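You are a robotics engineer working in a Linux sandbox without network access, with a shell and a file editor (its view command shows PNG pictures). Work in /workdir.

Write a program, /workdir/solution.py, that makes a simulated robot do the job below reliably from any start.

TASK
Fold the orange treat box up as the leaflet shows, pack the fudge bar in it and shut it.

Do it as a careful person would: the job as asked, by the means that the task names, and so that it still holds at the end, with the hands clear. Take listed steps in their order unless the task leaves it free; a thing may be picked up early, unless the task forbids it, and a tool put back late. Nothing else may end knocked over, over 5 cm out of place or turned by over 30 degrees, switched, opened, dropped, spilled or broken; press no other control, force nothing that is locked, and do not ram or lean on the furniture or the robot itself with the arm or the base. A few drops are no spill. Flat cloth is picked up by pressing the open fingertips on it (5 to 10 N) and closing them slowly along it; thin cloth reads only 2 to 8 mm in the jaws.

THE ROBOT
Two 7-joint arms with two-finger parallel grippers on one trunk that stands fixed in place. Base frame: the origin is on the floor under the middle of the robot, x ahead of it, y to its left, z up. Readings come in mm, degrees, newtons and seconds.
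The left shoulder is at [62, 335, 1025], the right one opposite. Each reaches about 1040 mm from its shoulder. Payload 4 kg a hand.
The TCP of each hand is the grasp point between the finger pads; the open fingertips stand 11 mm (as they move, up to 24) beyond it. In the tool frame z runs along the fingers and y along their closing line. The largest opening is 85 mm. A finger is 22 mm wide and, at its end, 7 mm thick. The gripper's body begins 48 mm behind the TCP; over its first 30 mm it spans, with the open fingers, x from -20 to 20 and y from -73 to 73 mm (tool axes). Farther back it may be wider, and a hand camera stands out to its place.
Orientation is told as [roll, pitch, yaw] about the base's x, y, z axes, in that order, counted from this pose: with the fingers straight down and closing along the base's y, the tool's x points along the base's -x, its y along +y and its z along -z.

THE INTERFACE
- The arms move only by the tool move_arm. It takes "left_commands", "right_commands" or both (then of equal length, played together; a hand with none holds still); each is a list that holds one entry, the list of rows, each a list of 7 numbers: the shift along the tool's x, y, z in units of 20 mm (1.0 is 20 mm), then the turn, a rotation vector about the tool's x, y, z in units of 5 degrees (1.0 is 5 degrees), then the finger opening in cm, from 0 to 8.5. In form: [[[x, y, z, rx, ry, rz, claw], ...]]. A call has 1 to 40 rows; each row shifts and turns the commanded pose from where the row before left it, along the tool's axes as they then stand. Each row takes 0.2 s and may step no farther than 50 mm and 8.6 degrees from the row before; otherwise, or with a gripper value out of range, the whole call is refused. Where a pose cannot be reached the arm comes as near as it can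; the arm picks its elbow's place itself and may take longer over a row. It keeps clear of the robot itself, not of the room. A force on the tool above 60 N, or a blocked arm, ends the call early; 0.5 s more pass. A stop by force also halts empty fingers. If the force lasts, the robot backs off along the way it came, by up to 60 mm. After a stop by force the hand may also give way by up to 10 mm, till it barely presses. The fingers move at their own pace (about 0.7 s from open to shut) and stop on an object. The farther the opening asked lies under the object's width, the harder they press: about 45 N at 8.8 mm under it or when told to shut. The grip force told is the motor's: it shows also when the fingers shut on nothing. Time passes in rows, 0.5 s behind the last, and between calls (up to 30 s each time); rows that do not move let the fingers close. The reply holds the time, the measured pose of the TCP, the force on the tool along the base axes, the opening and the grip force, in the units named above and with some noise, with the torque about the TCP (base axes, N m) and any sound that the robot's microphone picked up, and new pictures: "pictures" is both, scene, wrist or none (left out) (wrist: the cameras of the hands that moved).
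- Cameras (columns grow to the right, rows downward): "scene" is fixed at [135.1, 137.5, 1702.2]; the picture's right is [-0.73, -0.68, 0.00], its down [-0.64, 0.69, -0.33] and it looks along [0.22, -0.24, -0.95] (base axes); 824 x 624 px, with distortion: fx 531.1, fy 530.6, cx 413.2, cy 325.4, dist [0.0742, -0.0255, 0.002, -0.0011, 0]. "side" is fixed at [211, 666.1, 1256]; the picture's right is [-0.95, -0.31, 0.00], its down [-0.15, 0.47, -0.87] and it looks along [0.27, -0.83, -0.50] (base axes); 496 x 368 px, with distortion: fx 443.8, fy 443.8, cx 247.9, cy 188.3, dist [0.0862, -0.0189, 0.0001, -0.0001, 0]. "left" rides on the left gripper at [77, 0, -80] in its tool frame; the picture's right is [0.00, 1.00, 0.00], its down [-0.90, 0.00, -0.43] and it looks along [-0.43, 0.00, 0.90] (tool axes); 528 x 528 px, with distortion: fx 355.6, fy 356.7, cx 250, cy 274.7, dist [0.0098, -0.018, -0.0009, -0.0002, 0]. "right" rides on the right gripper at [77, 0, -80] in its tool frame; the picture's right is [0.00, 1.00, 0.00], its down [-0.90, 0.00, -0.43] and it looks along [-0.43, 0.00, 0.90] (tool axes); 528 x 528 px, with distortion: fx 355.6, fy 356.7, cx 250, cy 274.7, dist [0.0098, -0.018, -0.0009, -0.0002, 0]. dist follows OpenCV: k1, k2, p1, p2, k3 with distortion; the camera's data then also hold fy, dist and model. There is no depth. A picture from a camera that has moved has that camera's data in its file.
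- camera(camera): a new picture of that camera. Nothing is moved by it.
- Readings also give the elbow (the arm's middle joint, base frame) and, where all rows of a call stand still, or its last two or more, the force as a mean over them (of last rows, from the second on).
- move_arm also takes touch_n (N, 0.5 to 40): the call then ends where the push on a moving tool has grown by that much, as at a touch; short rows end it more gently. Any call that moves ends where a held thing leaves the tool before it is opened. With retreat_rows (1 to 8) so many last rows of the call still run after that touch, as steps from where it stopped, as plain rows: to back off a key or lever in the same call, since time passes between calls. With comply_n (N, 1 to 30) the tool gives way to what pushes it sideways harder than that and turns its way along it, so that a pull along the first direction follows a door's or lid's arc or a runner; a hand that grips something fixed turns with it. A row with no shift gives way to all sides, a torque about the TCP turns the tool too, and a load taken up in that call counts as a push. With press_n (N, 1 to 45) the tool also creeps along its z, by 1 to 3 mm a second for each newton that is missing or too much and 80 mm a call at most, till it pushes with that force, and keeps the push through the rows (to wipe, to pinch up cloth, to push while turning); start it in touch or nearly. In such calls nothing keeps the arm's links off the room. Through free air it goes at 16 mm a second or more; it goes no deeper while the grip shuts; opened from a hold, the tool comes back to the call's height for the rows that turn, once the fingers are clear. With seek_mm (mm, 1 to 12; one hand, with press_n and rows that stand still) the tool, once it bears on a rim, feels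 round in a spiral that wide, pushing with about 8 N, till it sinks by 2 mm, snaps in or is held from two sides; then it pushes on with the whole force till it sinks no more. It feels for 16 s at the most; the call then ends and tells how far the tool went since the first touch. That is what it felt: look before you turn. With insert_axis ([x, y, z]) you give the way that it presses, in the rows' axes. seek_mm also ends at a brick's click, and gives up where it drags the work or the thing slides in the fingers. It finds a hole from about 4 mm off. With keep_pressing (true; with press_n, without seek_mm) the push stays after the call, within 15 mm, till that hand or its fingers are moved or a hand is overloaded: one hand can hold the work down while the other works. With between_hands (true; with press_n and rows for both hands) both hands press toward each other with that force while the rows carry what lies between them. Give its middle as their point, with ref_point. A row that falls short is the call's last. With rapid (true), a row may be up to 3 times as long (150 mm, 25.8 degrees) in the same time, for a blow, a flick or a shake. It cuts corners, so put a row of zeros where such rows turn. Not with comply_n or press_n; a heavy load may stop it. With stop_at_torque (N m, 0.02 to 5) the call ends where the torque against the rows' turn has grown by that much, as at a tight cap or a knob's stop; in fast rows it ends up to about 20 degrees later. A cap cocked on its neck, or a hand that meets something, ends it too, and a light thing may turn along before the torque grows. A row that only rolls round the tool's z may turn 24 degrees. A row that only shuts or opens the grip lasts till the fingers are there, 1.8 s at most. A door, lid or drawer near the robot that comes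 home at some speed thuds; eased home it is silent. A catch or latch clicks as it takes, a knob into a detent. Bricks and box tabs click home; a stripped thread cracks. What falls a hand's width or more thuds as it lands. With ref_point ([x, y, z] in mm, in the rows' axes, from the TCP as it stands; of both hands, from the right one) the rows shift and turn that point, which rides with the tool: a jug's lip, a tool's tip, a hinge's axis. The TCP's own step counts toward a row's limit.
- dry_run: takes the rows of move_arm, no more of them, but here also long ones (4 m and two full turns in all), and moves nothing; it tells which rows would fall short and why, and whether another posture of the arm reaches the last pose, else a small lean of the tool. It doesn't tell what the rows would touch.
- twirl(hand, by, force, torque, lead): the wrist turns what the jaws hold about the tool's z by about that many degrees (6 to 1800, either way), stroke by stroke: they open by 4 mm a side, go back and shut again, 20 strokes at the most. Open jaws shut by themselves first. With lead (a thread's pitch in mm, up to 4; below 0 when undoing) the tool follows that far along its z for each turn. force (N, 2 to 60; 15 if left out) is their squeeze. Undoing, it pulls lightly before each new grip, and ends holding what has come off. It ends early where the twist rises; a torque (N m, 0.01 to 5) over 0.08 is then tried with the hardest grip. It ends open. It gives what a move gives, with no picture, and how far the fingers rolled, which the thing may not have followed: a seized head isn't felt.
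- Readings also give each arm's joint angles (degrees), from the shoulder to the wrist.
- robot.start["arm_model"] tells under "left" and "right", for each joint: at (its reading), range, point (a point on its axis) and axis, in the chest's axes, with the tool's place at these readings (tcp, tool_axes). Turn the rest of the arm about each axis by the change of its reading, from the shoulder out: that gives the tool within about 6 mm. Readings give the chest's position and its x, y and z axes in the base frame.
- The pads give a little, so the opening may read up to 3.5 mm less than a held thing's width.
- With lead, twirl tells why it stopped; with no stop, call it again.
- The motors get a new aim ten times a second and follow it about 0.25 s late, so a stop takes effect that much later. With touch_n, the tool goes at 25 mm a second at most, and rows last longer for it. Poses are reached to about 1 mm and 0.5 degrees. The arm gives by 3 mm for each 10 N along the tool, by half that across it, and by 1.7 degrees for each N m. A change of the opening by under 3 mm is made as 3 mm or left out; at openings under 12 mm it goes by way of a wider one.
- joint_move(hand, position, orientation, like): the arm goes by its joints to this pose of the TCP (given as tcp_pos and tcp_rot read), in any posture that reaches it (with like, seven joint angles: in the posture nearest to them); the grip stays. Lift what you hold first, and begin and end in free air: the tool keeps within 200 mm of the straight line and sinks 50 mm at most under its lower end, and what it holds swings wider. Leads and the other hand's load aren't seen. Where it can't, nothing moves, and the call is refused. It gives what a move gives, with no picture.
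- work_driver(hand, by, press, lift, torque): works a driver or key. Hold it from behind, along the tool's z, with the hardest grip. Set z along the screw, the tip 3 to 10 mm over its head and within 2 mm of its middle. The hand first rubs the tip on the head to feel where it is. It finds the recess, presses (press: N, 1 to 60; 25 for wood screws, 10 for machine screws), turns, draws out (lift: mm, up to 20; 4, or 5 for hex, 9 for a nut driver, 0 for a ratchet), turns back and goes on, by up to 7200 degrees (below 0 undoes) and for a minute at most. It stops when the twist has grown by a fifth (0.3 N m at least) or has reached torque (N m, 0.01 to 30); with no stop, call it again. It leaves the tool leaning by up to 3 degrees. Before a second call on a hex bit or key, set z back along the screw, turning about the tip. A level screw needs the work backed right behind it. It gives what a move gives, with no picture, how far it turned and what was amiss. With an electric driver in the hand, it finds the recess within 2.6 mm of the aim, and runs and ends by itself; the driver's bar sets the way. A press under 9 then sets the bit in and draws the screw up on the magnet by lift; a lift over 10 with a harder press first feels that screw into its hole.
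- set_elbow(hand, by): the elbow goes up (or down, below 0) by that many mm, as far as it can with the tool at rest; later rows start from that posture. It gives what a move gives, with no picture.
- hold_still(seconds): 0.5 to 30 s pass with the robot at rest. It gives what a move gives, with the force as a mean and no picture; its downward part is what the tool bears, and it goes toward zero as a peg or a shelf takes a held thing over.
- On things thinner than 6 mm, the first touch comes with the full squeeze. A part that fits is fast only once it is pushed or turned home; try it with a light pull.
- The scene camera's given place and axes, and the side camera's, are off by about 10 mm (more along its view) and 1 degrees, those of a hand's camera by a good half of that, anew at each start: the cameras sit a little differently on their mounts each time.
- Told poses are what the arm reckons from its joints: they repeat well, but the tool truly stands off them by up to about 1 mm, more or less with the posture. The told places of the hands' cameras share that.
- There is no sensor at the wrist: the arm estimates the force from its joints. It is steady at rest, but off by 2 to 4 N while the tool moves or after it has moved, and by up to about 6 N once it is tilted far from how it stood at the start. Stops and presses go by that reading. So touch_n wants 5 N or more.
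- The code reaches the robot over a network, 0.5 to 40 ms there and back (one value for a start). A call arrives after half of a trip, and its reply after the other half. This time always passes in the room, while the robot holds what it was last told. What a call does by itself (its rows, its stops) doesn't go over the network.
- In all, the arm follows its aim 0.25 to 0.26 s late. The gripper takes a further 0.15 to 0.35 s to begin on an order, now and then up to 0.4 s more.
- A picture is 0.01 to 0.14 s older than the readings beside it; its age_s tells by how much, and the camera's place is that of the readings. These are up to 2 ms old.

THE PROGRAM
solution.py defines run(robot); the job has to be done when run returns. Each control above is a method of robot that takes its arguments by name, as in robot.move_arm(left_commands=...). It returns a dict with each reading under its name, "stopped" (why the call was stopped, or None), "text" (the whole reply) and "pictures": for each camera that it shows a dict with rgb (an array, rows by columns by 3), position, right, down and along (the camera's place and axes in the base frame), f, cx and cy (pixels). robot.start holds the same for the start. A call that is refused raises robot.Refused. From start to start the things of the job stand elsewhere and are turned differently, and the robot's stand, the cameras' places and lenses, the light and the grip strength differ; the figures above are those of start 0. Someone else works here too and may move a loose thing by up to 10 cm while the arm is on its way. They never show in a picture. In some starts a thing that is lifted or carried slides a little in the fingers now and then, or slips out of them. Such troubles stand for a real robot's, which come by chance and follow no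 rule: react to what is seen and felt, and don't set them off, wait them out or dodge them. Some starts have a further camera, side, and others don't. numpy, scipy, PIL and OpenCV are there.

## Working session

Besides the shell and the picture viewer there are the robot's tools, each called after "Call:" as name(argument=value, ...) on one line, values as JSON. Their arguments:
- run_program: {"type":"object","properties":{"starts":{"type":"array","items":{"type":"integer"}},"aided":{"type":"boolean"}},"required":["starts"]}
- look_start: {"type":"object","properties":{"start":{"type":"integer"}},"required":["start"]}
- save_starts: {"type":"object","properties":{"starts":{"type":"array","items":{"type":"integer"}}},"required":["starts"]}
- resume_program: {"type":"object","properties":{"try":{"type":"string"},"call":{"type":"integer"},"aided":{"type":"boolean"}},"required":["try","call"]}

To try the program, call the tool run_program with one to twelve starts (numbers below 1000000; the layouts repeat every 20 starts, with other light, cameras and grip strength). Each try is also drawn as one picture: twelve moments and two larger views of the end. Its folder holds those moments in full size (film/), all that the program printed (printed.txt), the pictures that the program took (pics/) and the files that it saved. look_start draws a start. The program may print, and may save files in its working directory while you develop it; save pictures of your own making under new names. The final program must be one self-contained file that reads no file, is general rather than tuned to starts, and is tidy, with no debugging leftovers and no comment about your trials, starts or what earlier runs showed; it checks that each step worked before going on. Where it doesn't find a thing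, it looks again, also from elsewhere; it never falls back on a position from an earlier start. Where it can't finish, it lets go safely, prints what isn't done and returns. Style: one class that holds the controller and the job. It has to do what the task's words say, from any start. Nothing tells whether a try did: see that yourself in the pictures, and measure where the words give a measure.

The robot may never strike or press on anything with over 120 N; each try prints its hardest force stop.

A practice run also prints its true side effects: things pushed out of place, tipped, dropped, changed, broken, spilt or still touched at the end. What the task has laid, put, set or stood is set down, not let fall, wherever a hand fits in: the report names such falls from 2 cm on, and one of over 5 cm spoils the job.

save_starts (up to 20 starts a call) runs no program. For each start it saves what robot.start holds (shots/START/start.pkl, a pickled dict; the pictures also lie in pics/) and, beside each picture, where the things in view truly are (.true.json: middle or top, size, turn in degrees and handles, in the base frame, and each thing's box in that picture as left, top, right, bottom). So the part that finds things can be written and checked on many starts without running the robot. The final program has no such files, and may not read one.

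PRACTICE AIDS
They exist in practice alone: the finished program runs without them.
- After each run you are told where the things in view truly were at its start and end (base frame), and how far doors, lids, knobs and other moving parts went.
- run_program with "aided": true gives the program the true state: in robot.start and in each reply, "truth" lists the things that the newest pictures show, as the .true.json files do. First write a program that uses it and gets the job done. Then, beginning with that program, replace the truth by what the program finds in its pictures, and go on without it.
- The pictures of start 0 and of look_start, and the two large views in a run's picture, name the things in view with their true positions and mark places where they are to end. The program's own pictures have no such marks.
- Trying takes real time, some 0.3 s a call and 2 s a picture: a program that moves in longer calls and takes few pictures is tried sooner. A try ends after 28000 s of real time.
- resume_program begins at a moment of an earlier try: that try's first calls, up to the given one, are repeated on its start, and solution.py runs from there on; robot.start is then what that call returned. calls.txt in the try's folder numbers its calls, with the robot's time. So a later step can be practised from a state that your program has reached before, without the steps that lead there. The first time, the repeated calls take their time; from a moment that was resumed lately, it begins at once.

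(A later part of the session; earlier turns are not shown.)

Call:
run_program(starts=[23,24,25,26,27,28], aided=true)

```text
start 23: the program ran to its end; ended at 952 s after 396 calls; force stops 0; side effects: none; picture: runs/076_start23/film.png
truly, at the start (base frame, mm): orange treat box middle [341.0, -127.0, 741.0], turned -80.0 degrees; fudge bar middle [342.0, 154.0, 751.0], turned 25.0 degrees; orange treat box inside top [345.0, -126.0, 743.0], turned -80.0 degrees; orange treat box left lid wing middle [476.0, -7.0, 741.0], turned to 0.0 degrees (shut 90.0, open 0.0); orange treat box left back ear middle [397.0, -8.0, 741.0], turned to 0.0 degrees (shut 90.0, open 0.0); orange treat box right inner wall middle [370.0, -293.0, 741.0], turned to 0.0 degrees (shut 90.0, open 0.0); orange treat box tuck flap middle [562.0, -89.0, 741.0], turned to -0.0 degrees (shut 90.0, open 0.0); orange treat box right back ear middle [434.0, -220.0, 741.0], turned to 0.0 degrees (shut 90.0, open 0.0); orange treat box right wall top middle [365.0, -266.0, 741.0], turned to 0.0 degrees (shut 90.0, open 0.0); orange treat box lid middle [491.0, -101.0, 741.0], turned to -0.0 degrees (shut 90.0, open 0.0); orange treat box right outer wall middle [360.0, -238.0, 741.0], turned to -0.0 degrees (shut 90.0, open 0.0); orange treat box right lid wing middle [508.0, -194.0, 741.0], turned to 0.0 degrees (shut 90.0, open 0.0); orange treat box left inner wall middle [312.0, 39.0, 741.0], turned to 0.0 degrees (shut 90.0, open 0.0); orange treat box left wall top middle [316.0, 12.0, 741.0], turned to 0.0 degrees (shut 90.0, open 0.0); orange treat box left outer wall middle [321.0, -15.0, 741.0], turned to -0.0 degrees (shut 90.0, open 0.0); orange treat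 box back wall middle [417.0, -114.0, 741.0], turned to -0.0 degrees (shut 90.0, open 0.0)
truly, at the end (base frame, mm): orange treat box middle [490.0, 0.0, 741.0], turned -91.0 degrees; fudge bar middle [482.0, -1.0, 754.0], turned -90.0 degrees; orange treat box inside top [494.0, 0.0, 743.0], turned -91.0 degrees; orange treat box back wall middle [542.0, 0.0, 766.0], turned to 91.1 degrees (shut 90.0, open 0.0); orange treat box lid middle [491.0, 0.0, 788.0], turned to 91.5 degrees (shut 90.0, open 0.0); orange treat box left wall top middle [491.0, 86.0, 790.0], turned to 92.3 degrees (shut 90.0, open 0.0); orange treat box left back ear middle [521.0, 85.0, 764.0], turned to 89.5 degrees (shut 90.0, open 0.0); orange treat box left lid wing middle [491.0, 78.0, 771.0], turned to 88.6 degrees (shut 90.0, open 0.0); orange treat box left inner wall middle [491.0, 82.0, 766.0], turned to 86.9 degrees (shut 90.0, open 0.0); orange treat box right wall top middle [489.0, -85.0, 790.0], turned to 91.2 degrees (shut 90.0, open 0.0); orange treat box left outer wall middle [491.0, 89.0, 766.0], turned to 89.4 degrees (shut 90.0, open 0.0); orange treat box right back ear middle [519.0, -85.0, 764.0], turned to 89.4 degrees (shut 90.0, open 0.0); orange treat box right lid wing middle [490.0, -77.0, 771.0], turned to 88.6 degrees (shut 90.0, open 0.0); orange treat box right inner wall middle [489.0, -81.0, 766.0], turned to 88.0 degrees (shut 90.0, open 0.0); orange treat box left front ear middle [461.0, 86.0, 765.0], turned to 89.4 degrees (shut 90.0, open 0.0); orange treat box right outer wall middle [489.0, -88.0, 766.0], turned to 89.4 degrees (shut 90.0, open 0.0)
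truly, parts that move: orange treat box left lid wing turns from 90 (shut) to 0 (open) degrees: 0 at the start, 0 to 95 on the way, 88.6 at the end; orange treat box left back ear turns from 90 (shut) to 0 (open) degrees: 0 at the start, -1.3 to 161.4 on the way, 89.5 at the end; orange treat box right inner wall turns from 90 (shut) to 0 (open) degrees: 0 at the start, 0 to 109.5 on the way, 88 at the end; orange treat box tuck flap turns from 90 (shut) to 0 (open) degrees: -0 at the start, -0 to 110.1 on the way, 88 at the end; orange treat box right back ear turns from 90 (shut) to 0 (open) degrees: 0 at the start, -1 to 158.8 on the way, 89.4 at the end; orange treat box right wall top turns from 90 (shut) to 0 (open) degrees: 0 at the start, -2.7 to 92.3 on the way, 91.2 at the end; orange treat box lid turns from 90 (shut) to 0 (open) degrees: -0 at the start, -1.4 to 91.5 on the way, 91.5 at the end; orange treat box right outer wall turns from 90 (shut) to 0 (open) degrees: -0 at the start, -0 to 90.6 on the way, 89.4 at the end
The box is folded, packed and shut.

start 24: the program ran to its end; ended at 971 s after 407 calls; force stops 0; side effects: none; picture: runs/076_start24/film.png
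truly, at the start (base frame, mm): orange treat box middle [529.0, -191.0, 741.0], turned 23.0 degrees; fudge bar middle [330.0, 88.0, 751.0], turned -55.0 degrees; orange treat box inside top [528.0, -187.0, 743.0], turned 23.0 degrees; orange treat box right lid wing middle [557.0, -12.0, 741.0], turned to 0.0 degrees (shut 90.0, open 0.0); orange treat box tuck flap middle [443.0, 16.0, 741.0], turned to -0.0 degrees (shut 90.0, open 0.0); orange treat box lid middle [470.0, -50.0, 741.0], turned to -0.0 degrees (shut 90.0, open 0.0); orange treat box left front ear middle [459.0, -302.0, 741.0], turned to -0.0 degrees (shut 90.0, open 0.0); orange treat box right back ear middle [599.0, -79.0, 741.0], turned to 0.0 degrees (shut 90.0, open 0.0); orange treat box front wall middle [559.0, -261.0, 741.0], turned to 0.0 degrees (shut 90.0, open 0.0); orange treat box back wall middle [499.0, -119.0, 741.0], turned to -0.0 degrees (shut 90.0, open 0.0); orange treat box left outer wall middle [425.0, -234.0, 741.0], turned to 0.0 degrees (shut 90.0, open 0.0); orange treat box left wall top middle [399.0, -245.0, 741.0], turned to 0.0 degrees (shut 90.0, open 0.0); orange treat box left inner wall middle [374.0, -256.0, 741.0], turned to 0.0 degrees (shut 90.0, open 0.0); orange treat box left lid wing middle [383.0, -85.0, 741.0], turned to 0.0 degrees (shut 90.0, open 0.0); orange treat box right outer wall middle [633.0, -147.0, 741.0], turned to 0.0 degrees (shut 90.0, open 0.0); orange treat box right wall top middle [659.0, -136.0, 741.0], turned to 0.0 degrees (shut 90.0, open 0.0)
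truly, at the end (base frame, mm): orange treat box middle [492.0, 3.0, 741.0], turned -91.0 degrees; fudge bar middle [482.0, 4.0, 754.0], turned -91.0 degrees; orange treat box inside top [496.0, 3.0, 743.0], turned -91.0 degrees; orange treat box back wall middle [544.0, 2.0, 766.0], turned to 91.1 degrees (shut 90.0, open 0.0); orange treat box lid middle [492.0, 3.0, 788.0], turned to 91.5 degrees (shut 90.0, open 0.0); orange treat box left wall top middle [493.0, 89.0, 791.0], turned to 88.5 degrees (shut 90.0, open 0.0); orange treat box left back ear middle [522.0, 88.0, 764.0], turned to 89.4 degrees (shut 90.0, open 0.0); orange treat box left lid wing middle [493.0, 81.0, 771.0], turned to 88.6 degrees (shut 90.0, open 0.0); orange treat box left inner wall middle [493.0, 85.0, 767.0], turned to 90.7 degrees (shut 90.0, open 0.0); orange treat box left outer wall middle [493.0, 92.0, 766.0], turned to 89.4 degrees (shut 90.0, open 0.0); orange treat box right wall top middle [490.0, -82.0, 791.0], turned to 89.4 degrees (shut 90.0, open 0.0); orange treat box right back ear middle [519.0, -82.0, 764.0], turned to 89.4 degrees (shut 90.0, open 0.0); orange treat box right lid wing middle [490.0, -74.0, 771.0], turned to 88.6 degrees (shut 90.0, open 0.0); orange treat box right inner wall middle [490.0, -78.0, 767.0], turned to 89.8 degrees (shut 90.0, open 0.0); orange treat box left front ear middle [463.0, 89.0, 765.0], turned to 89.4 degrees (shut 90.0, open 0.0); orange treat box right outer wall middle [490.0, -85.0, 766.0], turned to 89.4 degrees (shut 90.0, open 0.0)
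truly, parts that move: orange treat box right lid wing turns from 90 (shut) to 0 (open) degrees: 0 at the start, 0 to 94.7 on the way, 88.6 at the end; orange treat box tuck flap turns from 90 (shut) to 0 (open) degrees: -0 at the start, -0 to 111.4 on the way, 88 at the end; orange treat box lid turns from 90 (shut) to 0 (open) degrees: -0 at the start, -0.9 to 91.5 on the way, 91.5 at the end; orange treat box left front ear turns from 90 (shut) to 0 (open) degrees: -0 at the start, -5 to 172 on the way, 89.4 at the end; orange treat box right back ear turns from 90 (shut) to 0 (open) degrees: 0 at the start, -0.9 to 163.8 on the way, 89.4 at the end; orange treat box front wall turns from 90 (shut) to 0 (open) degrees: 0 at the start, 0 to 137.8 on the way, 89.3 at the end; orange treat box back wall turns from 90 (shut) to 0 (open) degrees: -0 at the start, -0 to 135.2 on the way, 91.1 at the end; orange treat box left outer wall turns from 90 (shut) to 0 (open) degrees: 0 at the start, -0.1 to 90.6 on the way, 89.4 at the end
While setting the fudge bar aside: the fudge bar is not where it was seen.
The box is folded, packed and shut.

start 25: the program ran to its end; ended at 956 s after 403 calls; force stops 0; side effects: none; picture: runs/076_start25/film.png
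truly, at the start (base frame, mm): orange treat box middle [442.0, -63.0, 741.0], turned 150.0 degrees; fudge bar middle [440.0, 186.0, 751.0], turned -56.0 degrees; orange treat box inside top [440.0, -66.0, 743.0], turned 150.0 degrees; orange treat box left lid wing middle [449.0, -243.0, 741.0], turned to 0.0 degrees (shut 90.0, open 0.0); orange treat box left back ear middle [498.0, -182.0, 741.0], turned to 0.0 degrees (shut 90.0, open 0.0); orange treat box left inner wall middle [589.0, -146.0, 741.0], turned to 0.0 degrees (shut 90.0, open 0.0); orange treat box left wall top middle [565.0, -132.0, 741.0], turned to 0.0 degrees (shut 90.0, open 0.0); orange treat box left outer wall middle [541.0, -119.0, 741.0], turned to -0.0 degrees (shut 90.0, open 0.0); box leaflet middle [829.0, -240.0, 873.0], turned -89.0 degrees; orange treat box lid middle [367.0, -196.0, 741.0], turned to -0.0 degrees (shut 90.0, open 0.0); orange treat box back wall middle [404.0, -130.0, 741.0], turned to -0.0 degrees (shut 90.0, open 0.0); orange treat box tuck flap middle [331.0, -258.0, 741.0], turned to -0.0 degrees (shut 90.0, open 0.0); orange treat box right front ear middle [386.0, 56.0, 741.0], turned to -0.0 degrees (shut 90.0, open 0.0); orange treat box left front ear middle [573.0, -50.0, 741.0], turned to -0.0 degrees (shut 90.0, open 0.0); orange treat box front wall middle [480.0, 4.0, 741.0], turned to 0.0 degrees (shut 90.0, open 0.0); orange treat box right outer wall middle [344.0, -7.0, 741.0], turned to -0.0 degrees (shut 90.0, open 0.0)
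truly, at the end (base frame, mm): orange treat box middle [493.0, 0.0, 741.0], turned -90.0 degrees; fudge bar middle [485.0, -1.0, 754.0], turned -90.0 degrees; orange treat box inside top [497.0, 0.0, 743.0], turned -90.0 degrees; orange treat box back wall middle [545.0, 0.0, 766.0], turned to 91.1 degrees (shut 90.0, open 0.0); orange treat box lid middle [493.0, 0.0, 788.0], turned to 91.5 degrees (shut 90.0, open 0.0); orange treat box left wall top middle [493.0, 85.0, 791.0], turned to 90.2 degrees (shut 90.0, open 0.0); orange treat box left back ear middle [523.0, 85.0, 764.0], turned to 89.4 degrees (shut 90.0, open 0.0); orange treat box left lid wing middle [493.0, 77.0, 771.0], turned to 88.6 degrees (shut 90.0, open 0.0); orange treat box left inner wall middle [493.0, 81.0, 766.0], turned to 89.0 degrees (shut 90.0, open 0.0); orange treat box right wall top middle [492.0, -85.0, 791.0], turned to 88.6 degrees (shut 90.0, open 0.0); orange treat box left outer wall middle [493.0, 89.0, 766.0], turned to 89.4 degrees (shut 90.0, open 0.0); orange treat box right back ear middle [522.0, -85.0, 764.0], turned to 89.4 degrees (shut 90.0, open 0.0); orange treat box right lid wing middle [493.0, -77.0, 771.0], turned to 88.6 degrees (shut 90.0, open 0.0); orange treat box right inner wall middle [492.0, -81.0, 767.0], turned to 90.6 degrees (shut 90.0, open 0.0); orange treat box left front ear middle [463.0, 85.0, 765.0], turned to 89.4 degrees (shut 90.0, open 0.0); orange treat box right outer wall middle [492.0, -89.0, 766.0], turned to 89.4 degrees (shut 90.0, open 0.0)
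truly, parts that move: orange treat box left lid wing turns from 90 (shut) to 0 (open) degrees: 0 at the start, -0.2 to 94.8 on the way, 88.6 at the end; orange treat box left back ear turns from 90 (shut) to 0 (open) degrees: 0 at the start, -1.4 to 163 on the way, 89.4 at the end; orange treat box left inner wall turns from 90 (shut) to 0 (open) degrees: 0 at the start, 0 to 108.4 on the way, 89 at the end; orange treat box left wall top turns from 90 (shut) to 0 (open) degrees: 0 at the start, -2.8 to 93.7 on the way, 90.2 at the end; orange treat box left outer wall turns from 90 (shut) to 0 (open) degrees: -0 at the start, -0.1 to 90.9 on the way, 89.4 at the end; orange treat box lid turns from 90 (shut) to 0 (open) degrees: -0 at the start, -1.3 to 91.5 on the way, 91.5 at the end; orange treat box back wall turns from 90 (shut) to 0 (open) degrees: -0 at the start, -0 to 135.4 on the way, 91.1 at the end; orange treat box tuck flap turns from 90 (shut) to 0 (open) degrees: -0 at the start, -0 to 110.9 on the way, 87.9 at the end
The box is folded, packed and shut.

start 26: the program ran to its end; ended at 909 s after 353 calls; force stops 0; side effects: none; picture: runs/076_start26/film.png
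truly, at the start (base frame, mm): orange treat box middle [465.0, -168.0, 741.0], turned 22.0 degrees; fudge bar middle [415.0, 212.0, 751.0], turned 29.0 degrees; orange treat box inside top [463.0, -164.0, 743.0], turned 22.0 degrees; orange treat box front wall middle [494.0, -239.0, 741.0], turned to 0.0 degrees (shut 90.0, open 0.0); orange treat box left front ear middle [394.0, -278.0, 741.0], turned to -0.0 degrees (shut 90.0, open 0.0); orange treat box right front ear middle [593.0, -197.0, 741.0], turned to -0.0 degrees (shut 90.0, open 0.0); orange treat box left outer wall middle [360.0, -211.0, 741.0], turned to -0.0 degrees (shut 90.0, open 0.0); orange treat box left wall top middle [335.0, -221.0, 741.0], turned to 0.0 degrees (shut 90.0, open 0.0); orange treat box right outer wall middle [569.0, -125.0, 741.0], turned to -0.0 degrees (shut 90.0, open 0.0); orange treat box back wall middle [436.0, -96.0, 741.0], turned to -0.0 degrees (shut 90.0, open 0.0); orange treat box left inner wall middle [309.0, -232.0, 741.0], turned to 0.0 degrees (shut 90.0, open 0.0); orange treat box right wall top middle [595.0, -114.0, 741.0], turned to 0.0 degrees (shut 90.0, open 0.0); orange treat box tuck flap middle [380.0, 40.0, 741.0], turned to -0.0 degrees (shut 90.0, open 0.0); orange treat box left back ear middle [337.0, -138.0, 741.0], turned to 0.0 degrees (shut 90.0, open 0.0); orange treat box right lid wing middle [494.0, 10.0, 741.0], turned to 0.0 degrees (shut 90.0, open 0.0); orange treat box right back ear middle [536.0, -57.0, 741.0], turned to 0.0 degrees (shut 90.0, open 0.0)
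truly, at the end (base frame, mm): orange treat box middle [491.0, -2.0, 741.0], turned -91.0 degrees; fudge bar middle [482.0, -3.0, 754.0], turned -91.0 degrees; orange treat box inside top [495.0, -2.0, 743.0], turned -91.0 degrees; orange treat box back wall middle [543.0, -3.0, 766.0], turned to 91.1 degrees (shut 90.0, open 0.0); orange treat box lid middle [492.0, -2.0, 788.0], turned to 91.5 degrees (shut 90.0, open 0.0); orange treat box left wall top middle [493.0, 83.0, 791.0], turned to 89.3 degrees (shut 90.0, open 0.0); orange treat box left back ear middle [522.0, 82.0, 764.0], turned to 89.4 degrees (shut 90.0, open 0.0); orange treat box left lid wing middle [493.0, 75.0, 771.0], turned to 88.6 degrees (shut 90.0, open 0.0); orange treat box left inner wall middle [493.0, 79.0, 767.0], turned to 89.9 degrees (shut 90.0, open 0.0); orange treat box right wall top middle [489.0, -87.0, 790.0], turned to 92.3 degrees (shut 90.0, open 0.0); orange treat box left outer wall middle [493.0, 86.0, 766.0], turned to 89.4 degrees (shut 90.0, open 0.0); orange treat box right back ear middle [518.0, -88.0, 764.0], turned to 89.4 degrees (shut 90.0, open 0.0); orange treat box right lid wing middle [489.0, -80.0, 771.0], turned to 88.6 degrees (shut 90.0, open 0.0); orange treat box right inner wall middle [489.0, -84.0, 766.0], turned to 86.9 degrees (shut 90.0, open 0.0); orange treat box left front ear middle [463.0, 84.0, 765.0], turned to 89.4 degrees (shut 90.0, open 0.0); orange treat box right outer wall middle [489.0, -91.0, 766.0], turned to 89.4 degrees (shut 90.0, open 0.0)
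truly, parts that move: orange treat box front wall turns from 90 (shut) to 0 (open) degrees: 0 at the start, 0 to 137.3 on the way, 89.3 at the end; orange treat box left front ear turns from 90 (shut) to 0 (open) degrees: -0 at the start, -4.3 to 172 on the way, 89.4 at the end; orange treat box right front ear turns from 90 (shut) to 0 (open) degrees: -0 at the start, -4.3 to 172 on the way, 89.4 at the end; orange treat box left outer wall turns from 90 (shut) to 0 (open) degrees: -0 at the start, -0.1 to 91 on the way, 89.4 at the end; orange treat box left wall top turns from 90 (shut) to 0 (open) degrees: 0 at the start, -2.5 to 90.6 on the way, 89.3 at the end; orange treat box right outer wall turns from 90 (shut) to 0 (open) degrees: -0 at the start, -0.1 to 90.5 on the way, 89.4 at the end; orange treat box back wall turns from 90 (shut) to 0 (open) degrees: -0 at the start, -0 to 135.3 on the way, 91.1 at the end; orange treat box left inner wall turns from 90 (shut) to 0 (open) degrees: 0 at the start, 0 to 111.2 on the way, 89.9 at the end
The box is folded, packed and shut.

start 27: the program ran to its end; ended at 952 s after 394 calls; force stops 0; side effects: none; picture: runs/076_start27/film.png
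truly, at the start (base frame, mm): orange treat box middle [414.0, -85.0, 741.0], turned -133.0 degrees; fudge bar middle [373.0, 108.0, 751.0], turned 106.0 degrees; orange treat box inside top [417.0, -88.0, 743.0], turned -133.0 degrees; orange treat box right lid wing middle [463.0, -259.0, 741.0], turned to 0.0 degrees (shut 90.0, open 0.0); orange treat box lid middle [527.0, -188.0, 741.0], turned to -0.0 degrees (shut 90.0, open 0.0); orange treat box right back ear middle [397.0, -215.0, 741.0], turned to 0.0 degrees (shut 90.0, open 0.0); orange treat box tuck flap middle [579.0, -237.0, 741.0], turned to -0.0 degrees (shut 90.0, open 0.0); orange treat box back wall middle [471.0, -137.0, 741.0], turned to -0.0 degrees (shut 90.0, open 0.0); orange treat box right outer wall middle [338.0, -168.0, 741.0], turned to -0.0 degrees (shut 90.0, open 0.0); orange treat box left lid wing middle [591.0, -119.0, 741.0], turned to 0.0 degrees (shut 90.0, open 0.0); orange treat box right wall top middle [319.0, -189.0, 741.0], turned to 0.0 degrees (shut 90.0, open 0.0); orange treat box left inner wall middle [528.0, 39.0, 741.0], turned to 0.0 degrees (shut 90.0, open 0.0); orange treat box right inner wall middle [300.0, -209.0, 741.0], turned to 0.0 degrees (shut 90.0, open 0.0); orange treat box left front ear middle [431.0, 45.0, 741.0], turned to -0.0 degrees (shut 90.0, open 0.0); orange treat box left wall top middle [509.0, 19.0, 741.0], turned to 0.0 degrees (shut 90.0, open 0.0); orange treat box left back ear middle [543.0, -57.0, 741.0], turned to 0.0 degrees (shut 90.0, open 0.0)
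truly, at the end (base frame, mm): orange treat box middle [495.0, 2.0, 741.0], turned -90.0 degrees; fudge bar middle [486.0, 2.0, 754.0], turned 90.0 degrees; orange treat box inside top [499.0, 2.0, 743.0], turned -90.0 degrees; orange treat box back wall middle [547.0, 2.0, 766.0], turned to 91.1 degrees (shut 90.0, open 0.0); orange treat box lid middle [495.0, 2.0, 788.0], turned to 91.5 degrees (shut 90.0, open 0.0); orange treat box left wall top middle [495.0, 88.0, 791.0], turned to 89.0 degrees (shut 90.0, open 0.0); orange treat box left back ear middle [524.0, 87.0, 764.0], turned to 89.4 degrees (shut 90.0, open 0.0); orange treat box left lid wing middle [495.0, 80.0, 771.0], turned to 88.6 degrees (shut 90.0, open 0.0); orange treat box left inner wall middle [495.0, 84.0, 767.0], turned to 90.1 degrees (shut 90.0, open 0.0); orange treat box right wall top middle [494.0, -83.0, 791.0], turned to 89.9 degrees (shut 90.0, open 0.0); orange treat box left outer wall middle [495.0, 91.0, 766.0], turned to 89.4 degrees (shut 90.0, open 0.0); orange treat box right back ear middle [524.0, -83.0, 764.0], turned to 89.4 degrees (shut 90.0, open 0.0); orange treat box right lid wing middle [495.0, -75.0, 771.0], turned to 88.6 degrees (shut 90.0, open 0.0); orange treat box right inner wall middle [494.0, -79.0, 767.0], turned to 89.3 degrees (shut 90.0, open 0.0); orange treat box left front ear middle [465.0, 88.0, 765.0], turned to 89.4 degrees (shut 90.0, open 0.0); orange treat box right outer wall middle [494.0, -86.0, 766.0], turned to 89.4 degrees (shut 90.0, open 0.0)
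truly, parts that move: orange treat box right lid wing turns from 90 (shut) to 0 (open) degrees: 0 at the start, -0.1 to 94.7 on the way, 88.6 at the end; orange treat box lid turns from 90 (shut) to 0 (open) degrees: -0 at the start, -1.2 to 91.5 on the way, 91.5 at the end; orange treat box right back ear turns from 90 (shut) to 0 (open) degrees: 0 at the start, -1 to 160.1 on the way, 89.4 at the end; orange treat box tuck flap turns from 90 (shut) to 0 (open) degrees: -0 at the start, -0 to 111.4 on the way, 87.9 at the end; orange treat box back wall turns from 90 (shut) to 0 (open) degrees: -0 at the start, -0 to 135.3 on the way, 91.1 at the end; orange treat box right outer wall turns from 90 (shut) to 0 (open) degrees: -0 at the start, -0.1 to 90.6 on the way, 89.4 at the end; orange treat box left lid wing turns from 90 (shut) to 0 (open) degrees: 0 at the start, 0 to 94.7 on the way, 88.6 at the end; orange treat box right wall top turns from 90 (shut) to 0 (open) degrees: 0 at the start, -3 to 93.3 on the way, 89.9 at the end
The box is folded, packed and shut.

start 28: the program ran to its end; ended at 1087 s after 441 calls; force stops 0; side effects: none; picture: runs/076_start28/film.png
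truly, at the start (base frame, mm): orange treat box middle [435.0, -151.0, 741.0], turned 148.0 degrees; fudge bar middle [403.0, 123.0, 751.0], turned 153.0 degrees; orange treat box inside top [433.0, -155.0, 743.0], turned 148.0 degrees; orange treat box left back ear middle [485.0, -273.0, 741.0], turned to 0.0 degrees (shut 90.0, open 0.0); orange treat box left lid wing middle [432.0, -332.0, 741.0], turned to 0.0 degrees (shut 90.0, open 0.0); orange treat box left inner wall middle [577.0, -241.0, 741.0], turned to 0.0 degrees (shut 90.0, open 0.0); orange treat box left wall top middle [554.0, -227.0, 741.0], turned to 0.0 degrees (shut 90.0, open 0.0); orange treat box left outer wall middle [530.0, -212.0, 741.0], turned to -0.0 degrees (shut 90.0, open 0.0); orange treat box back wall middle [394.0, -216.0, 741.0], turned to -0.0 degrees (shut 90.0, open 0.0); orange treat box lid middle [353.0, -280.0, 741.0], turned to -0.0 degrees (shut 90.0, open 0.0); orange treat box left front ear middle [566.0, -145.0, 741.0], turned to -0.0 degrees (shut 90.0, open 0.0); orange treat box right front ear middle [384.0, -30.0, 741.0], turned to -0.0 degrees (shut 90.0, open 0.0); orange treat box tuck flap middle [315.0, -341.0, 741.0], turned to -0.0 degrees (shut 90.0, open 0.0); orange treat box front wall middle [476.0, -86.0, 741.0], turned to 0.0 degrees (shut 90.0, open 0.0); orange treat box right outer wall middle [339.0, -91.0, 741.0], turned to -0.0 degrees (shut 90.0, open 0.0); orange treat box right wall top middle [316.0, -76.0, 741.0], turned to -0.0 degrees (shut 90.0, open 0.0)
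truly, at the end (base frame, mm): orange treat box middle [485.0, 3.0, 741.0], turned -88.0 degrees; fudge bar middle [476.0, 1.0, 754.0], turned 92.0 degrees; orange treat box inside top [489.0, 3.0, 743.0], turned -88.0 degrees; orange treat box back wall middle [537.0, 5.0, 766.0], turned to 91.1 degrees (shut 90.0, open 0.0); orange treat box lid middle [485.0, 3.0, 788.0], turned to 91.5 degrees (shut 90.0, open 0.0); orange treat box left wall top middle [482.0, 88.0, 790.0], turned to 92.4 degrees (shut 90.0, open 0.0); orange treat box left back ear middle [511.0, 89.0, 764.0], turned to 89.5 degrees (shut 90.0, open 0.0); orange treat box left lid wing middle [482.0, 80.0, 771.0], turned to 88.6 degrees (shut 90.0, open 0.0); orange treat box left inner wall middle [482.0, 84.0, 766.0], turned to 86.8 degrees (shut 90.0, open 0.0); orange treat box right wall top middle [488.0, -82.0, 790.0], turned to 92.3 degrees (shut 90.0, open 0.0); orange treat box left outer wall middle [482.0, 92.0, 766.0], turned to 89.4 degrees (shut 90.0, open 0.0); orange treat box right back ear middle [517.0, -81.0, 764.0], turned to 89.4 degrees (shut 90.0, open 0.0); orange treat box right lid wing middle [488.0, -74.0, 771.0], turned to 88.6 degrees (shut 90.0, open 0.0); orange treat box right inner wall middle [488.0, -78.0, 766.0], turned to 86.9 degrees (shut 90.0, open 0.0); orange treat box left front ear middle [452.0, 87.0, 765.0], turned to 89.4 degrees (shut 90.0, open 0.0); orange treat box right outer wall middle [488.0, -85.0, 766.0], turned to 89.4 degrees (shut 90.0, open 0.0)
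truly, parts that move: orange treat box left back ear turns from 90 (shut) to 0 (open) degrees: 0 at the start, -1.4 to 170.3 on the way, 89.5 at the end; orange treat box left lid wing turns from 90 (shut) to 0 (open) degrees: 0 at the start, -0.1 to 95 on the way, 88.6 at the end; orange treat box left inner wall turns from 90 (shut) to 0 (open) degrees: 0 at the start, 0 to 108.2 on the way, 86.8 at the end; orange treat box left wall top turns from 90 (shut) to 0 (open) degrees: 0 at the start, -3.2 to 95.5 on the way, 92.4 at the end; orange treat box left outer wall turns from 90 (shut) to 0 (open) degrees: -0 at the start, -0.1 to 91.3 on the way, 89.4 at the end; orange treat box back wall turns from 90 (shut) to 0 (open) degrees: -0 at the start, -0 to 135.4 on the way, 91.1 at the end; orange treat box lid turns from 90 (shut) to 0 (open) degrees: -0 at the start, -1.4 to 91.5 on the way, 91.5 at the end; orange treat box left front ear turns from 90 (shut) to 0 (open) degrees: -0 at the start, -4.7 to 172 on the way, 89.4 at the end
While locking the right wall: the wall has sprung open.
The box is folded, packed and shut.
```

```bash
cd /workdir; for s in 23 24 25 26 27 28; do echo "== $s"; grep -cE "close_gently" runs/076_start$s/log.txt; grep -E "PRINT|HOVER|REFUSED|NOT FOUND" runs/076_start$s/log.txt | cut -c1-160; grep -E "^LOOK" runs/076_start$s/log.txt | sed -E 's/.*\[([a-z][a-z ]+)\].*/\1/' | uniq -c | awk '$1>1'; done; dev/L "close_gently|pick_fudge:2|pack_fudge|park_fudge" 076_start23 120 | head -40
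```

```text
== 23
7
PRINT The box is folded, packed and shut.
== 24
6
PRINT While setting the fudge bar aside: the fudge bar is not where it was seen.
PRINT The box is folded, packed and shut.
      2 setting the fudge bar aside
== 25
6
PRINT The box is folded, packed and shut.
      2 turning the blank
== 26
3
PRINT The box is folded, packed and shut.
== 27
7
PRINT The box is folded, packed and shut.
== 28
5
PRINT While locking the right wall: the wall has sprung open.
PRINT The box is folded, packed and shut.
      2 turning the blank
/workdir/runs/076_start23
. 55 close_gently:5 L w47/2 | 
. 60 pick_fudge:22 L w47/2 | 
. 61 park_fudge:15 L w47/2 | 
. 315 close_gently:5 L w47/2 | 
. 325 close_gently:5 L w47/2 | 
. 330 pick_fudge:22 L w47/2 | 
. 331 pack_fudge:12 L w47/2 | 
. 333 pack_fudge:14 L w47/2 | 
```

View /workdir/runs/076_start28/film.png

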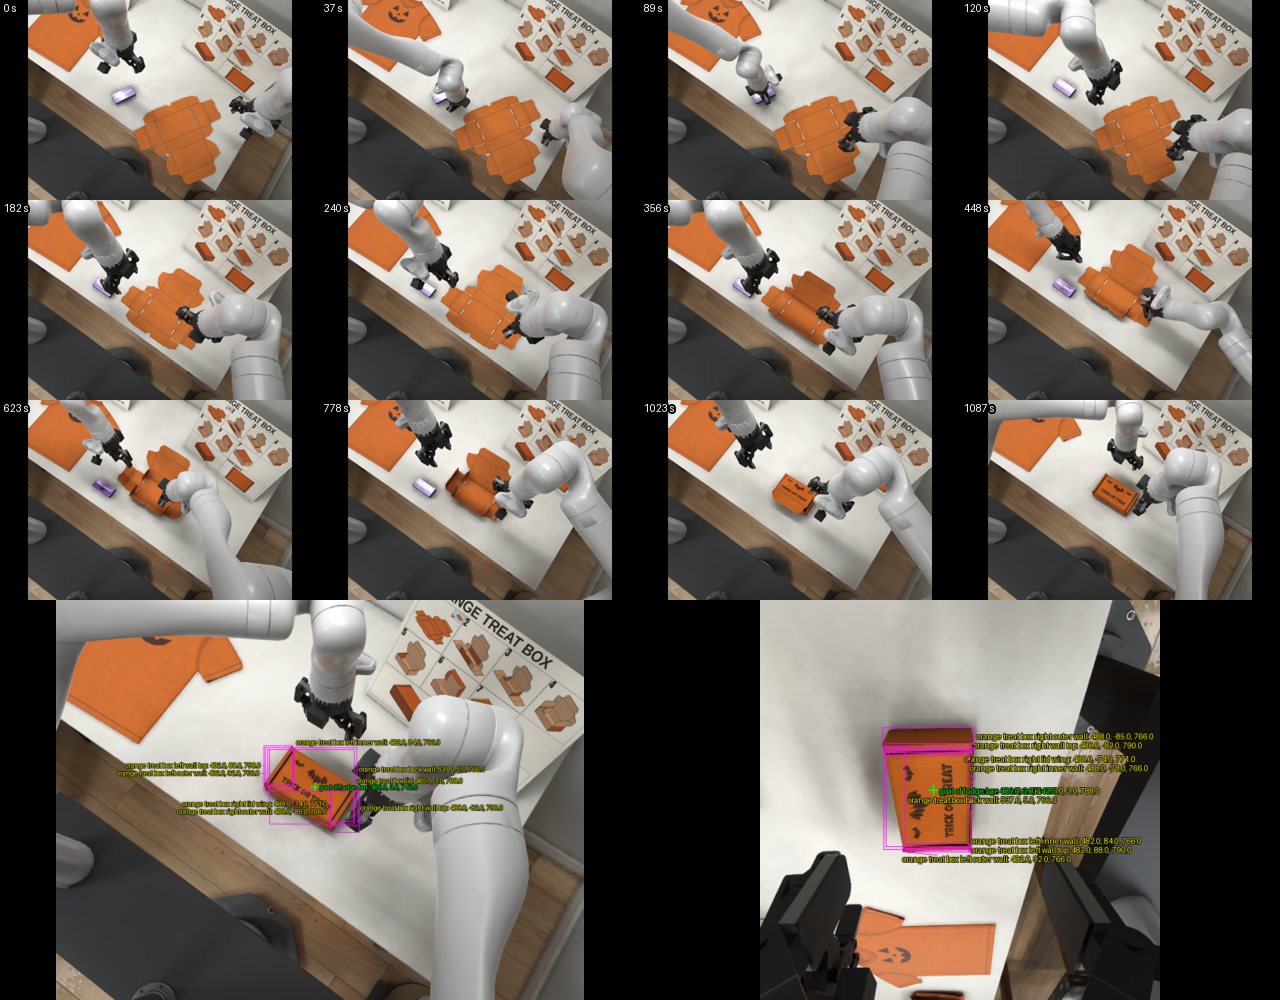

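```bash
cd /workdir && dev/L "roll_side|lock_side|locking|creasing the right|PRINT|let_go" 076_start28 200 | head -70
```

```text
/workdir/runs/076_start28
LOOK 229 t576 [creasing the right wall] TRUE 489 10 -90 t0 rO=26 rT=18 rI=33 ERR [-0.1 -0.4 0.1] rT+12 rI-11 q0.93
. 269 roll_side:26 L e[1 3 5] F[1 2 10] | 
. 270 roll_side:29 L e[1 1 3] F[0 2 6] | 
. 271 roll_side:29 L e[0 1 2] F[0 2 5] | 
. 272 roll_side:34 l e[0 1 3] F[0 2 6] R | 
. 273 roll_side:35 R F[3 2 1] | 
. 274 roll_side:36 l e[0 1 3] F[0 2 6] R w38/1 | 
. 275 roll_side:37 l e[1 1 3] F[0 1 7] R w15/3 | 
. 276 lock_side:19 l e[1 1 3] F[0 1 6] R w10/18 | 
. 277 lock_side:22 l e[1 1 3] F[0 1 6] R e[0 1 11] F[4 -1 18] w9/17 | 
. 278 lock_side:23 l e[1 1 3] F[0 1 6] R w9/43 | 
PRINT While locking the right wall: the wall has sprung open.
. 279 let_go:9 l e[1 1 3] F[0 1 6] R | 
LOOK 285 t718 [locking the right wall] TRUE 484 2 -88 t0 F=83 B=84 lfe=79 lbe=82 rO=52 rT=28 rI=74 ERR [-0.3 -0.5 -0.4] F-14 B-20 q0.93
LOOK 303 t770 [creasing the right wall] TRUE 484 1 -89 t0 F=67 B=62 rO=28 rT=51 rI=12 ERR [ 0.5 -0.5 0.2] q0.93
. 310 roll_side:26 L e[1 2 5] F[0 0 9] | 
. 311 roll_side:29 L e[0 2 2] F[0 1 5] | 
. 312 roll_side:29 L e[0 2 2] F[0 1 4] | 
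. 313 roll_side:29 L e[0 2 2] | 
. 314 roll_side:34 R F[2 3 1] | 
. 316 roll_side:36 R w38/1 | 
. 317 roll_side:37 R w14/5 | 
. 318 lock_side:19 R w10/19 | 
. 319 lock_side:22 R e[0 1 12] F[5 -1 21] w10/21 | heard: click, click
. 321 lock_side:26 R e[-2 -1 13] F[1 -2 24] | 
LOOK 327 t826 [locking the right wall] TRUE 483 1 -88 t0 F=86 B=84 rbe=89 rO=89 rT=92 rI=87 ERR [-0.1 -1. -0.2] q0.97
. 333 roll_side:20 R e[-1 1 7] F[0 2 14] | 
. 334 roll_side:34 L r e[-1 1 7] F[0 2 13] | 
. 335 roll_side:35 L w38/1 r e[-1 1 7] F[1 2 13] | 
. 336 roll_side:36 L F[-3 0 4] w39/2 r e[-1 1 7] F[1 2 14] | 
. 337 roll_side:37 L F[1 1 5] w17/15 r e[-1 1 7] F[1 1 14] | 
. 338 lock_side:19 L F[-1 0 6] w9/24 r e[-1 1 7] F[0 2 13] | 
. 339 lock_side:22 L e[-1 1 14] F[-7 -3 29] w10/25 r e[-1 1 7] F[0 2 12] | heard: click, click
. 340 lock_side:23 L r e[-1 1 7] F[0 2 13] | 
. 341 lock_side:26 L e[2 -1 13] F[-3 -3 27] r e[-1 1 7] F[0 2 12] | 
LOOK 347 t885 [locking the left wall] TRUE 483 2 -88 t0 F=89 B=88 lfe=89 lbe=89 lO=89 lT=92 lI=87 ERR [-0. -0.6 -0.3] q0.92
PRINT The box is folded, packed and shut.
```

```bash
cd /workdir && for s in 23 24 25 26 27; do dev/L "lock_side:(2[0-9]|1[5-9])" 076_start$s 130 | head -7; done
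```

```text
/workdir/runs/076_start23
. 267 lock_side:19 R w10/14 | 
. 268 lock_side:22 R e[0 2 11] F[4 -1 20] w10/15 | heard: click, click
. 270 lock_side:26 R e[-2 -1 13] F[5 -3 27] | 
. 287 lock_side:19 L w10/12 r e[-1 0 7] F[3 1 12] | 
. 288 lock_side:22 L e[0 1 10] F[-5 -3 20] w9/13 r e[-1 0 7] F[2 1 12] | heard: click, click
. 289 lock_side:23 L r e[-1 0 7] F[3 1 12] | 
/workdir/runs/076_start24
. 283 lock_side:19 R e[0 0 2] w9/19 | 
. 284 lock_side:22 R e[-1 1 13] F[5 -4 25] w9/21 | heard: click, click
. 286 lock_side:26 R e[-2 0 13] F[4 -3 27] | 
. 303 lock_side:19 L e[1 -1 2] F[-1 -2 9] w9/24 r e[-2 0 7] F[1 -2 14] | 
. 304 lock_side:22 L e[1 1 13] F[-3 -2 26] w9/21 r e[-1 0 7] F[2 -2 14] | heard: click, click
. 305 lock_side:23 L r e[-2 0 7] F[2 -2 14] | 
/workdir/runs/076_start25
. 280 lock_side:19 R e[-1 -1 2] F[-2 0 5] w10/21 | 
. 281 lock_side:22 R e[-1 1 12] F[1 -3 24] w10/23 | heard: click, click
. 283 lock_side:26 R e[-2 0 13] F[1 -1 26] | 
. 300 lock_side:19 L F[-2 0 6] w9/23 r e[-1 1 8] F[2 -3 15] | 
. 301 lock_side:22 L e[0 1 14] F[-6 -3 29] w10/24 r e[-1 1 8] F[2 -2 14] | heard: click, click
. 302 lock_side:23 L r e[-1 1 8] F[2 -3 15] | 
/workdir/runs/076_start26
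. 230 lock_side:19 R F[-1 -1 5] w10/19 | 
. 231 lock_side:22 R e[1 2 13] F[4 -3 25] w10/20 | heard: click, click
. 233 lock_side:26 R e[-2 0 13] F[1 -5 26] | 
. 250 lock_side:19 L w9/27 r e[-1 1 7] F[1 -2 15] | 
. 251 lock_side:22 L e[-1 1 10] F[-3 -1 19] w9/16 r e[-2 1 7] F[0 -1 15] | heard: click, click
. 252 lock_side:23 L r e[-2 1 7] F[0 -2 15] | 
/workdir/runs/076_start27
. 261 lock_side:19 R F[-3 0 6] w9/16 | 
. 262 lock_side:22 R e[0 2 11] F[1 -2 22] w10/18 | heard: click, click
. 264 lock_side:26 R e[-2 0 13] F[2 -4 27] | 
. 281 lock_side:19 L w9/28 r e[0 1 8] F[0 0 14] | 
. 282 lock_side:22 L e[0 2 10] F[-4 -2 19] w9/16 r e[-1 1 8] F[0 0 13] | heard: click, click
. 283 lock_side:23 L r e[-1 1 8] F[0 -1 14] | 
```

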